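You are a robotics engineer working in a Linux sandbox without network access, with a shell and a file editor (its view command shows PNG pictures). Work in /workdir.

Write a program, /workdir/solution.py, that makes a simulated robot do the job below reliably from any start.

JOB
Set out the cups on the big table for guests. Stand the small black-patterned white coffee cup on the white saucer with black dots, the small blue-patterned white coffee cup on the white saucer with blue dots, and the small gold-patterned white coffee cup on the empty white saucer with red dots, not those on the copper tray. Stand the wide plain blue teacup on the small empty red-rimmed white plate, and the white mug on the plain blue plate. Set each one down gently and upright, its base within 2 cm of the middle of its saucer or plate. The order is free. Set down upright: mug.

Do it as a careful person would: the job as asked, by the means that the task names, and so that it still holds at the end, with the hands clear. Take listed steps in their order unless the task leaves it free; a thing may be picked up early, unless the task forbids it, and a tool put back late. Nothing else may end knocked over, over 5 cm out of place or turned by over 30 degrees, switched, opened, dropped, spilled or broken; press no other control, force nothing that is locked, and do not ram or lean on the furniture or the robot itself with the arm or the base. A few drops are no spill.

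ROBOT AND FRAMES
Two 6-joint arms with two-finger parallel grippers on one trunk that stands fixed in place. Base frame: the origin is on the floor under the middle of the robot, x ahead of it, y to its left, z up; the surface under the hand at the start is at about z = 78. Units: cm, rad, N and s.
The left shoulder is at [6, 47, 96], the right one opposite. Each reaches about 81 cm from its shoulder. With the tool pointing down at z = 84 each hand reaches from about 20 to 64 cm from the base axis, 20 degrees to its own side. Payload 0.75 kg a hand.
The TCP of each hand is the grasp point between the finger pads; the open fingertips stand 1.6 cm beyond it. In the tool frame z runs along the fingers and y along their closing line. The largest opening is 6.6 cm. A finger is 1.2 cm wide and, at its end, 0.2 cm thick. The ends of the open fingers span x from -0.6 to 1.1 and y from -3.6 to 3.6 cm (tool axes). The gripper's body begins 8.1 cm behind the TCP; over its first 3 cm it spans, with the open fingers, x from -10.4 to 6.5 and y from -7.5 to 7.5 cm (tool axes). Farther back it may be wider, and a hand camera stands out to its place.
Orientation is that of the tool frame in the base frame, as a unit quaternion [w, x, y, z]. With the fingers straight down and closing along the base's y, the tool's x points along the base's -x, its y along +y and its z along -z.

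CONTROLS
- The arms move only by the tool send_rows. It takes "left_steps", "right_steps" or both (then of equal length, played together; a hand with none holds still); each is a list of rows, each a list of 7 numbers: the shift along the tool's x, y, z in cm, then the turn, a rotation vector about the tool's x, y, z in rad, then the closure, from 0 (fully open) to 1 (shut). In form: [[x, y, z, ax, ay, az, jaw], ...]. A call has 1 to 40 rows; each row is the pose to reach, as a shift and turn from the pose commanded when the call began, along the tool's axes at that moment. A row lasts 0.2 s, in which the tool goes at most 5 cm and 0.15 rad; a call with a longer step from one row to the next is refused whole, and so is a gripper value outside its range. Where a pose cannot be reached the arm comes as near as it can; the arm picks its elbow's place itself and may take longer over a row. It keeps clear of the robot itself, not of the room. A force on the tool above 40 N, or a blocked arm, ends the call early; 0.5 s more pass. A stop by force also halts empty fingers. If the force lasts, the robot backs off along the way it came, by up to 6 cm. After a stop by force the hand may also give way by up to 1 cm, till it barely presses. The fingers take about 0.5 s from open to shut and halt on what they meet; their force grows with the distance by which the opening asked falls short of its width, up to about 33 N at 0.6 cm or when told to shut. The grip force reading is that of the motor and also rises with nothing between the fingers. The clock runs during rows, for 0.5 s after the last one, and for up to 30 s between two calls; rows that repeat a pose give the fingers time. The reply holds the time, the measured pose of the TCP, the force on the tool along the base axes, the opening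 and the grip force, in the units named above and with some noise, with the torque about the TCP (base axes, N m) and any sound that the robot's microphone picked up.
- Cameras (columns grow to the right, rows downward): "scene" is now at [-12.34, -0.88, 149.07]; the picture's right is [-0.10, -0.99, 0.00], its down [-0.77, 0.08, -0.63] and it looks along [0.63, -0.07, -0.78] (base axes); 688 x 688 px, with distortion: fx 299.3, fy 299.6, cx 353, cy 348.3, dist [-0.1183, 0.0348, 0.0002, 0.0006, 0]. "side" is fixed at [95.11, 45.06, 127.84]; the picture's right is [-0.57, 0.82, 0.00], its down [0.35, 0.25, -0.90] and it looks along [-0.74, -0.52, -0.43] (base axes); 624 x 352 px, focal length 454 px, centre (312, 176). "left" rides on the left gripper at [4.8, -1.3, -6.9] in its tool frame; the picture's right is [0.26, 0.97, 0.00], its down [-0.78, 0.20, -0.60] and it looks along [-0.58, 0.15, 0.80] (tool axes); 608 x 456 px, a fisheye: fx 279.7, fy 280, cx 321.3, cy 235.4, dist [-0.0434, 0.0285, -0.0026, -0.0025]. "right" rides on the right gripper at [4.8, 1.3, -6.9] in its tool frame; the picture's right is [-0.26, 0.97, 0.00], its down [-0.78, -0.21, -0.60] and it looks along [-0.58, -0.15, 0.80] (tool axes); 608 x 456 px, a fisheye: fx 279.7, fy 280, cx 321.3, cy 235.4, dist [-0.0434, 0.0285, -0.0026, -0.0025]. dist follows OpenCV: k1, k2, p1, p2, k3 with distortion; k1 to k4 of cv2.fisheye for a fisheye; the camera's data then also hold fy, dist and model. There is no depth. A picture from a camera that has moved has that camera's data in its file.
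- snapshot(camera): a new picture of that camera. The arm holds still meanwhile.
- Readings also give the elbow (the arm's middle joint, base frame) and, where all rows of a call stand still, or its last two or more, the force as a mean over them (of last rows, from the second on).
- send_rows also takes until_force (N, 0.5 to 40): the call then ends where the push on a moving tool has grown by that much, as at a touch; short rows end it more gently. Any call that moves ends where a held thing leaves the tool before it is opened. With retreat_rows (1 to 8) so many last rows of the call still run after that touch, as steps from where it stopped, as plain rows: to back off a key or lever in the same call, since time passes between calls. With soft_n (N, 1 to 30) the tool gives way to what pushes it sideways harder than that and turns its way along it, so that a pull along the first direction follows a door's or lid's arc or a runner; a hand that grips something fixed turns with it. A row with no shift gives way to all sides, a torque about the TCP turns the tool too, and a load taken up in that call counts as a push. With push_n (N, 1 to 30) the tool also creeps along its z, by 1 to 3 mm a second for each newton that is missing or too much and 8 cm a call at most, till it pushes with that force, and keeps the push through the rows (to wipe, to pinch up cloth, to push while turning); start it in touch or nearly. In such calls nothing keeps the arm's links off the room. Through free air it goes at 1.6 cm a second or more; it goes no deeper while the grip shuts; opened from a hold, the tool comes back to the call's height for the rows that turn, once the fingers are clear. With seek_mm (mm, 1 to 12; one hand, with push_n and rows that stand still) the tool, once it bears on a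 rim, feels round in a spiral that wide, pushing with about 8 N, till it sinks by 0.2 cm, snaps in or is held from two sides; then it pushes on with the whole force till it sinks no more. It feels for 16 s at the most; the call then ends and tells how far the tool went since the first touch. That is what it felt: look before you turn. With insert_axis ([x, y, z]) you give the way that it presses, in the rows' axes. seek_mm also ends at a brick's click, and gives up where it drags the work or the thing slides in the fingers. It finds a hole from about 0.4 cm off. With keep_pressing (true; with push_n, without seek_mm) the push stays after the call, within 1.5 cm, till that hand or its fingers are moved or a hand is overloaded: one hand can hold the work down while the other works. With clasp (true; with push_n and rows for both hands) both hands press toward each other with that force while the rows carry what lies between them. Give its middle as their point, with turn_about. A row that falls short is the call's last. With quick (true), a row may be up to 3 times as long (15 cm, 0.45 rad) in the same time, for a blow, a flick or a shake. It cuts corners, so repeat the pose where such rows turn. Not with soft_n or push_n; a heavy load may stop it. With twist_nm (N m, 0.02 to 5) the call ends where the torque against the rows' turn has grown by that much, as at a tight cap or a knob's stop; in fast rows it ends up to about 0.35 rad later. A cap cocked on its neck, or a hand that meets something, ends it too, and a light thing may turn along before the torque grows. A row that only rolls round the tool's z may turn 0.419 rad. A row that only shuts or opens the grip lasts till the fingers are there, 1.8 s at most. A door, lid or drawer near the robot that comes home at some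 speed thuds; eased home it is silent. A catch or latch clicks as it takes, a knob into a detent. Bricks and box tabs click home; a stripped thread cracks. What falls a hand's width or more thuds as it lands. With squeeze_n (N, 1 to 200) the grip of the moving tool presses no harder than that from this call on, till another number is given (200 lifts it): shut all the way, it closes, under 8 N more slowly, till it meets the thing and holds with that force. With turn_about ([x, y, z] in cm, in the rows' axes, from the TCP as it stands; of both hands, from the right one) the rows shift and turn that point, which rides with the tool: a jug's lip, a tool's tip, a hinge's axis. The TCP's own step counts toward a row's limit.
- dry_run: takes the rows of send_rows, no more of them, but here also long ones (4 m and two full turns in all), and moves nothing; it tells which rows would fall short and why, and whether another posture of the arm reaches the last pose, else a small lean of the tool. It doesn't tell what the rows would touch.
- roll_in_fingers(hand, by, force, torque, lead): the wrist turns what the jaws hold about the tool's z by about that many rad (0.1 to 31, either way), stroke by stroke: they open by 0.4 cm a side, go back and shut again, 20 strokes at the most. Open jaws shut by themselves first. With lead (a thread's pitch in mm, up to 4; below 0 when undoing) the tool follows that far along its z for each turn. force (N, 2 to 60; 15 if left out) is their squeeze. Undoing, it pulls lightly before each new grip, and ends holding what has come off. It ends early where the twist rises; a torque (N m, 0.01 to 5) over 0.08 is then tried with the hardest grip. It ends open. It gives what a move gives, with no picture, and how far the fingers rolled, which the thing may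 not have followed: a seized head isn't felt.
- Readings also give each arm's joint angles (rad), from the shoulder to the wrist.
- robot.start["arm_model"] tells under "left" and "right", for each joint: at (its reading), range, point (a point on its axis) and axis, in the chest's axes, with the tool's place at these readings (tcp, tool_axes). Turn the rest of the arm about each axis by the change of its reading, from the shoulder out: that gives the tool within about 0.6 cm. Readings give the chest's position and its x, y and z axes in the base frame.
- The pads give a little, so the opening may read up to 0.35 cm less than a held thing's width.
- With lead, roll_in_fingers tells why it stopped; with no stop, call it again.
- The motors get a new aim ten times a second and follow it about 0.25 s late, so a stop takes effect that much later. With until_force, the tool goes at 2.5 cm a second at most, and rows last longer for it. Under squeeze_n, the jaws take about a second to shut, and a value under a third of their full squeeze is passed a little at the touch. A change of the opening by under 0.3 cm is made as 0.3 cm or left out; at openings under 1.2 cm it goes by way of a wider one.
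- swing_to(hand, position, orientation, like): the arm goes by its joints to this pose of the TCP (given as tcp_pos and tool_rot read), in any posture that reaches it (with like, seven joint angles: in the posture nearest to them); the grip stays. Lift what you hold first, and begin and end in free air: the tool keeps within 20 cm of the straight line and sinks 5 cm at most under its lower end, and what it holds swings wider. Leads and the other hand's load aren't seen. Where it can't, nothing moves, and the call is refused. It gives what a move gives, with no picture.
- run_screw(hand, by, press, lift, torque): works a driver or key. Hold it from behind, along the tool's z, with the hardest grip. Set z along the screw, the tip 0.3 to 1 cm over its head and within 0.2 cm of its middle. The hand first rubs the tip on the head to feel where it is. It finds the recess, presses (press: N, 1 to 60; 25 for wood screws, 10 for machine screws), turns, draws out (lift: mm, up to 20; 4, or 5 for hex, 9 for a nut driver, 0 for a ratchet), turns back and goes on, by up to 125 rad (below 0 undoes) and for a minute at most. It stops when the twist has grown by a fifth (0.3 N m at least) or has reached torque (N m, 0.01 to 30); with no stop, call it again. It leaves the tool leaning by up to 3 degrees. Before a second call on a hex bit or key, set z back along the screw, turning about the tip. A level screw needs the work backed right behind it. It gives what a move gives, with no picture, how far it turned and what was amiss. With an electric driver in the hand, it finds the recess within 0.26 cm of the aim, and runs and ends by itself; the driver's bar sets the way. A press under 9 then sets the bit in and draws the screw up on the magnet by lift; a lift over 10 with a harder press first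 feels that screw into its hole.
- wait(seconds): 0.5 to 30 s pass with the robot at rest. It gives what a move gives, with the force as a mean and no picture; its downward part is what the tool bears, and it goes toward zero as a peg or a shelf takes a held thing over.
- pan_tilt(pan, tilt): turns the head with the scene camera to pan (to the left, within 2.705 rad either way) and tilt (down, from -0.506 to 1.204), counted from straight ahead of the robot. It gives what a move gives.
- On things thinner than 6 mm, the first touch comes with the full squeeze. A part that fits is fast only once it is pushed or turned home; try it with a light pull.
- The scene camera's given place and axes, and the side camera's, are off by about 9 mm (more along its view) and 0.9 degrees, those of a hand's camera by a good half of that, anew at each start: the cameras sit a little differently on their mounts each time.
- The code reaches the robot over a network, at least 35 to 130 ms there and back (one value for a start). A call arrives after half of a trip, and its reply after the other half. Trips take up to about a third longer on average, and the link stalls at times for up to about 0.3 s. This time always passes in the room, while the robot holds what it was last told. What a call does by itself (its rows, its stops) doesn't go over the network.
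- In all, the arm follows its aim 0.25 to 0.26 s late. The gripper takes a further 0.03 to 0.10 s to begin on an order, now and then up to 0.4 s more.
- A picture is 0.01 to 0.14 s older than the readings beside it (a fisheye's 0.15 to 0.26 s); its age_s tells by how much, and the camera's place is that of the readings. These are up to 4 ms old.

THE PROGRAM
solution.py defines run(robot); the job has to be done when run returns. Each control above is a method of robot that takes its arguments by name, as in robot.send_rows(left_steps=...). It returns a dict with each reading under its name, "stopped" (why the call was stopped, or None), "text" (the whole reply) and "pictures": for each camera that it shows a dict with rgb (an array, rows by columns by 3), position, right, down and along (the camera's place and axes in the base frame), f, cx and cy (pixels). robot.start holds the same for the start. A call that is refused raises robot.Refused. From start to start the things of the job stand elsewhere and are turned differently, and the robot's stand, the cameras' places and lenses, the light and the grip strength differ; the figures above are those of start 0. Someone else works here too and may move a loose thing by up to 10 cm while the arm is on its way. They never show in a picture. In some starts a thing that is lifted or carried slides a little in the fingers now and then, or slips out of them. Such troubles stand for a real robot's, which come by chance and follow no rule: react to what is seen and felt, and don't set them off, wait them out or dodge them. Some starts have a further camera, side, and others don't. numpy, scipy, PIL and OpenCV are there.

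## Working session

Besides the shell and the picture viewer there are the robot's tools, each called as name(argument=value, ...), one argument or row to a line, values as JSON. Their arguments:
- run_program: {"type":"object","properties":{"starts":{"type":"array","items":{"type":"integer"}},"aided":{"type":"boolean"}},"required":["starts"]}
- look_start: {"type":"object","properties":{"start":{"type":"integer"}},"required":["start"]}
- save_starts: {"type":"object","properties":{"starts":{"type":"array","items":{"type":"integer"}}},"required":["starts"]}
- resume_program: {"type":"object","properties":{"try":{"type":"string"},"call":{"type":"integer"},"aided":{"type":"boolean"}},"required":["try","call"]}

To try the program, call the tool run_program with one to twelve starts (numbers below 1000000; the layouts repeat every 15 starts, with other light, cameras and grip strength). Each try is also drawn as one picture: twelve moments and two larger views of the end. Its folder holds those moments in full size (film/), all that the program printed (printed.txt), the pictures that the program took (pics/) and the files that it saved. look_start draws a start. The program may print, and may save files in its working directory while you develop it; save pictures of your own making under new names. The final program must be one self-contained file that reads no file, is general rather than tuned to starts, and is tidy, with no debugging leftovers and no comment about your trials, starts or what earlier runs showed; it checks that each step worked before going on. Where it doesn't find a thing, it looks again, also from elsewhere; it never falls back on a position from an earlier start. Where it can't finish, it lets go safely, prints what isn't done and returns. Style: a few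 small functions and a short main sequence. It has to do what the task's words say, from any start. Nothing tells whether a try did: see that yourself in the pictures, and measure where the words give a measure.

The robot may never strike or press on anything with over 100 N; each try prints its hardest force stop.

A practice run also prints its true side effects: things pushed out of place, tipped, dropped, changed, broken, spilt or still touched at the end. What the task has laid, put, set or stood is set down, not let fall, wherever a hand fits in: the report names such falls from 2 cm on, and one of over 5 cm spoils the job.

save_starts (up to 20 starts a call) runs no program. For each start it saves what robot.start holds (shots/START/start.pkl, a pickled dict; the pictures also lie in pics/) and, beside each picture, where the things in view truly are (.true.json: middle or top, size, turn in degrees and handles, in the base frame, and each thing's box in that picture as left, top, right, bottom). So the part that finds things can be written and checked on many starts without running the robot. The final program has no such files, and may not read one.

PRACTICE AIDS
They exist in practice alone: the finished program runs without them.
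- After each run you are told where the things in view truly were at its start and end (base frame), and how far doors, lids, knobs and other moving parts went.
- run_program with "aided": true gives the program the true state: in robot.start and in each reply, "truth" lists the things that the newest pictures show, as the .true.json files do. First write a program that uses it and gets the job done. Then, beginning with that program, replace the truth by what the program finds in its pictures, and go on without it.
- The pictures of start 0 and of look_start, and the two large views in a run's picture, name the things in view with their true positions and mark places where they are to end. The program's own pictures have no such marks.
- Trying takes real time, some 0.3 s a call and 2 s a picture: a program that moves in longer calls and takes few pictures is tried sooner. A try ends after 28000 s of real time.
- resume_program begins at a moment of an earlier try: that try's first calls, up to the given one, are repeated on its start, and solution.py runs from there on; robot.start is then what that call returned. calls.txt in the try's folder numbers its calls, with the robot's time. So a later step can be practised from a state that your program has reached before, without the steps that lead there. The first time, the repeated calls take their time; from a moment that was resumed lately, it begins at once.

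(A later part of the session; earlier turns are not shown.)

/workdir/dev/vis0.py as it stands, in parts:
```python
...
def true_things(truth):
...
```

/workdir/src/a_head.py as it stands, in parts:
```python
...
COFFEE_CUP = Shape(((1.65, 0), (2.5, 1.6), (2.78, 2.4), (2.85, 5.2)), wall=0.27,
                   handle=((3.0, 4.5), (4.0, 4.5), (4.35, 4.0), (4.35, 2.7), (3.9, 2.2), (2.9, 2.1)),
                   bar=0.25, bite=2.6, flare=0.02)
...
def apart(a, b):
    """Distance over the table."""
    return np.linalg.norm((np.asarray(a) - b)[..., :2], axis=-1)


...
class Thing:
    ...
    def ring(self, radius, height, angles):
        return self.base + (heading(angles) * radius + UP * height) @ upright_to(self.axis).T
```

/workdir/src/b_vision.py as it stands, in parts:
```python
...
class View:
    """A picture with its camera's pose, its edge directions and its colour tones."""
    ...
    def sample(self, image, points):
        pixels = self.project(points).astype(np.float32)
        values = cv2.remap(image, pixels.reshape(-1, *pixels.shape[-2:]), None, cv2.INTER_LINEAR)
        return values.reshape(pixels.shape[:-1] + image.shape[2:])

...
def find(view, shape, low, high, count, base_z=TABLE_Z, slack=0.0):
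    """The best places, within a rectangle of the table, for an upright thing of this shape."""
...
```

```bash
cd /workdir && cat > /tmp/h3.py <<'E'
import sys,pickle,json; sys.path.insert(0,'dev')
exec(open('src/a_head.py').read()+open('src/b_vision.py').read())
from vis0 import true_things
rows=[];data=[]
for i in range(0,60):
    s=pickle.load(open(f'shots/{i}/start.pkl','rb')); row=[]
    for c in('scene','left','right'):
        v=View(s['pictures'][c]); TT=true_things(json.load(open(f'shots/{i}/pics/000_{c}.true.json'))['things'])
        for n in('blue','black','gold'):
            im=np.zeros((52,120,3),np.uint8); k=n+' patterned coffee cup'
            if k in TT:
                p=TT[k][1]; t=find(v,COFFEE_CUP,p-4,p+4,2,slack=0.0 if c=='scene' else 0.8)[0]
                if t.score>0.5:
                    tw=v.position-t.base; ang=np.arctan2(tw[1],tw[0])+np.linspace(-1.2,1.2,120)
                    pr=np.array(COFFEE_CUP.profile)
                    im=v.sample(v.rgb,np.array([t.ring(np.interp(z,pr[:,1],pr[:,0]),z,ang) for z in np.linspace(5.2,0.1,52)]))
                    data.append(dict(i=i,c=c,n=n,im=im,slope=(apart(t.base,v.position)-2.8)/(v.position[2]-81.5),d=np.linalg.norm(tw)))
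                    im=im.astype(np.uint8)
            row.append(np.pad(im,((2,2),(2,2),(0,0))))
    rows.append(np.hstack(row))
pickle.dump(data,open('/tmp/walls.pkl','wb'))
cv2.imwrite('pics/m3.png',np.vstack(rows[:20])[...,::-1])
E
python3 /tmp/h3.py
```

```text
(no output)
```

View /workdir/pics/m3.png

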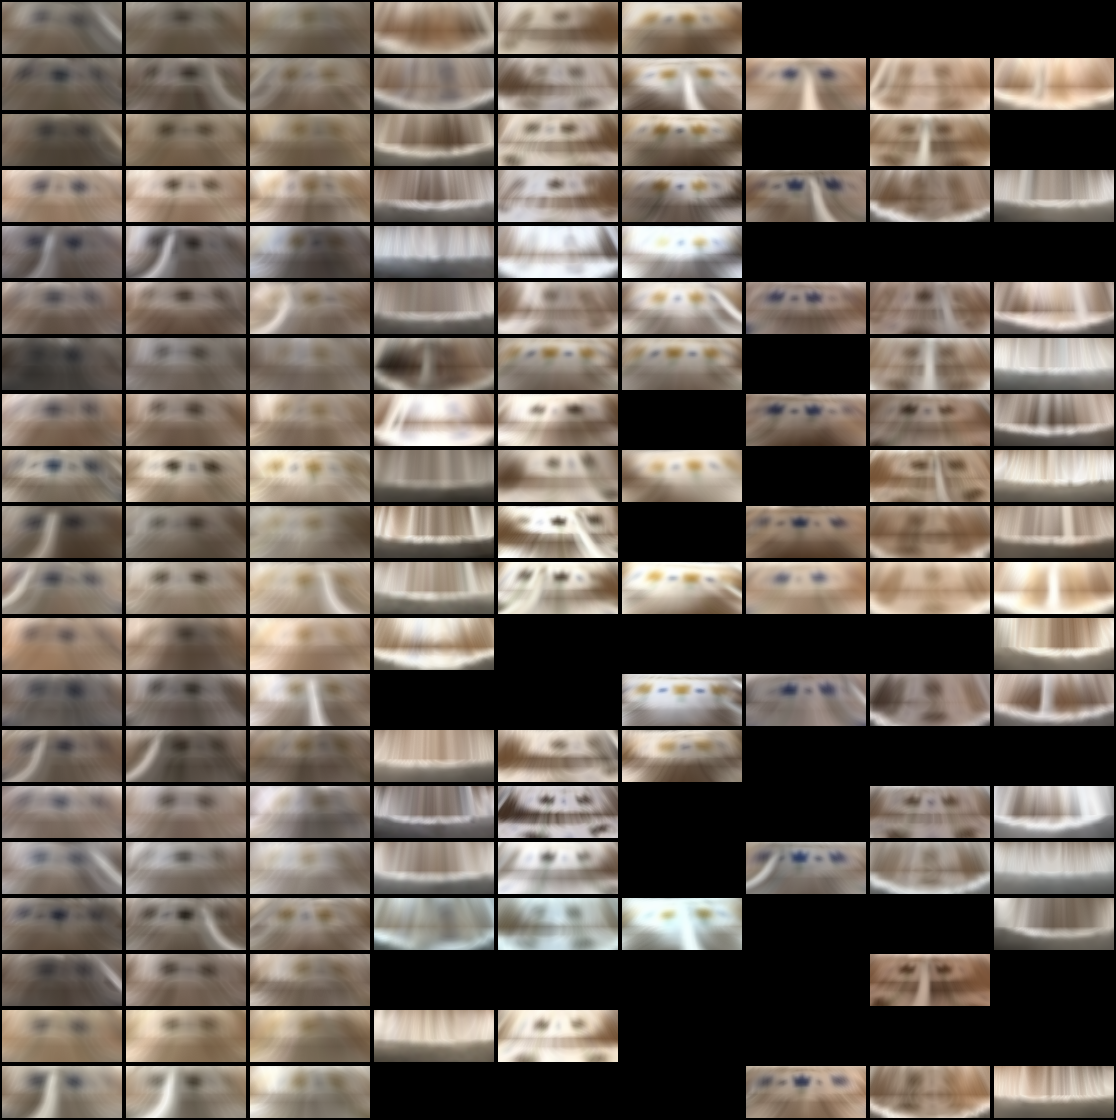

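```bash
cd /workdir && cat > /tmp/h4.py <<'E'
import pickle,numpy as np,itertools
np.set_printoptions(precision=2,suppress=True,linewidth=200)
D=pickle.load(open('/tmp/walls.pkl','rb'))
zs=np.linspace(5.2,0.1,52)
def feat(im,mode):
    L=np.log(im+5)
    band=L[(zs>3.15)&(zs<3.95)].mean(0)
    if mode==0:
        ink=np.minimum(band[:-38],band[38:])-band[19:-19]
        k=np.argsort(-ink.sum(1))[:12]; return ink[k].mean(0)
    ref=(L[(zs>2.55)&(zs<2.85)].mean(0)+L[(zs>4.25)&(zs<4.55)].mean(0))/2
    if mode==1:
        ink=(ref-band)[15:-15]; k=np.argsort(-ink.sum(1))[:20]; return ink[k].mean(0)
    side=np.minimum(band[:-38],band[38:])
    ink=side-band[19:-19]; k=np.argsort(-ink.sum(1))[:12]
    return ((side+ref[19:-19])/2-band[19:-19])[k].mean(0)
hue=lambda k:(k[2]-k[0])/(np.abs(k).sum()+0.05)
for mode in(0,1,2):
  for cam,f in(('scene',lambda d:d['c']=='scene'),('hand',lambda d:d['c']!='scene' and d['slope']>0.35)):
    for n in('blue','black','gold'):
        k=np.array([feat(d['im'],mode) for d in D if d['n']==n and f(d)]); h=np.array([hue(x) for x in k])
        print(mode,cam,n,len(k),k.mean(0),k.std(0),'hue',np.percentile(h,[0,5,50,95,100]))
  H={(d['i'],d['n']):hue(feat(d['im'],mode)) for d in D if d['c']=='scene'}
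  for a,b in(('blue','black'),('black','gold')):
    x=np.array([H[i,b]-H[i,a] for i in range(60)]); print('  margin',a,b,np.sort(x)[:4],x.mean(),x.std())
E
python3 /tmp/h4.py
```

```text
0 scene blue 60 [0.4  0.37 0.28] [0.11 0.1  0.08] hue [-0.17 -0.17 -0.11 -0.05 -0.03]
0 scene black 60 [0.41 0.44 0.51] [0.1  0.1  0.12] hue [0.01 0.03 0.06 0.11 0.12]
0 scene gold 60 [0.1  0.16 0.29] [0.07 0.08 0.11] hue [0.12 0.17 0.32 0.6  0.7 ]
0 hand blue 26 [0.59 0.49 0.28] [0.11 0.08 0.05] hue [-0.32 -0.27 -0.22 -0.17 -0.12]
0 hand black 41 [0.4  0.45 0.56] [0.13 0.13 0.15] hue [0.01 0.04 0.1  0.15 0.65]
0 hand gold 30 [0.06 0.16 0.44] [0.07 0.08 0.12] hue [0.33 0.35 0.54 0.77 0.82]
  margin blue black [0.09 0.09 0.1  0.1 ] 0.1750523 0.041970097
  margin black gold [0.05 0.06 0.06 0.11] 0.2754675 0.13162877
1 scene blue 60 [0.31 0.28 0.22] [0.08 0.07 0.05] hue [-0.17 -0.14 -0.1  -0.07 -0.06]
1 scene black 60 [0.3  0.32 0.35] [0.09 0.1  0.11] hue [-0.01  0.02  0.04  0.07  0.09]
1 scene gold 60 [0.11 0.14 0.21] [0.03 0.04 0.06] hue [0.12 0.14 0.19 0.25 0.29]
1 hand blue 26 [0.53 0.46 0.26] [0.11 0.08 0.03] hue [-0.29 -0.27 -0.2  -0.15 -0.14]
1 hand black 41 [0.33 0.37 0.42] [0.11 0.13 0.15] hue [-0.03  0.    0.06  0.14  0.32]
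1 hand gold 30 [0.12 0.2  0.38] [0.05 0.07 0.11] hue [0.22 0.26 0.33 0.47 0.5 ]
  margin blue black [0.09 0.1  0.1  0.1 ] 0.14516181 0.027419113
  margin black gold [0.07 0.08 0.1  0.1 ] 0.15200305 0.03189323
2 scene blue 60 [0.37 0.33 0.26] [0.09 0.08 0.06] hue [-0.16 -0.15 -0.11 -0.06 -0.04]
2 scene black 60 [0.38 0.4  0.45] [0.09 0.1  0.12] hue [0.   0.02 0.05 0.09 0.11]
2 scene gold 60 [0.11 0.15 0.26] [0.04 0.05 0.09] hue [0.12 0.17 0.26 0.35 0.46]
2 hand blue 26 [0.58 0.49 0.27] [0.11 0.08 0.04] hue [-0.31 -0.27 -0.22 -0.16 -0.13]
2 hand black 41 [0.39 0.43 0.52] [0.12 0.13 0.15] hue [0.01 0.02 0.08 0.14 0.49]
2 hand gold 30 [0.09 0.19 0.43] [0.06 0.07 0.11] hue [0.3  0.32 0.44 0.66 0.68]
  margin blue black [0.09 0.09 0.11 0.11] 0.16282563 0.032763433
  margin black gold [0.06 0.07 0.08 0.12] 0.20662801 0.061936684
```

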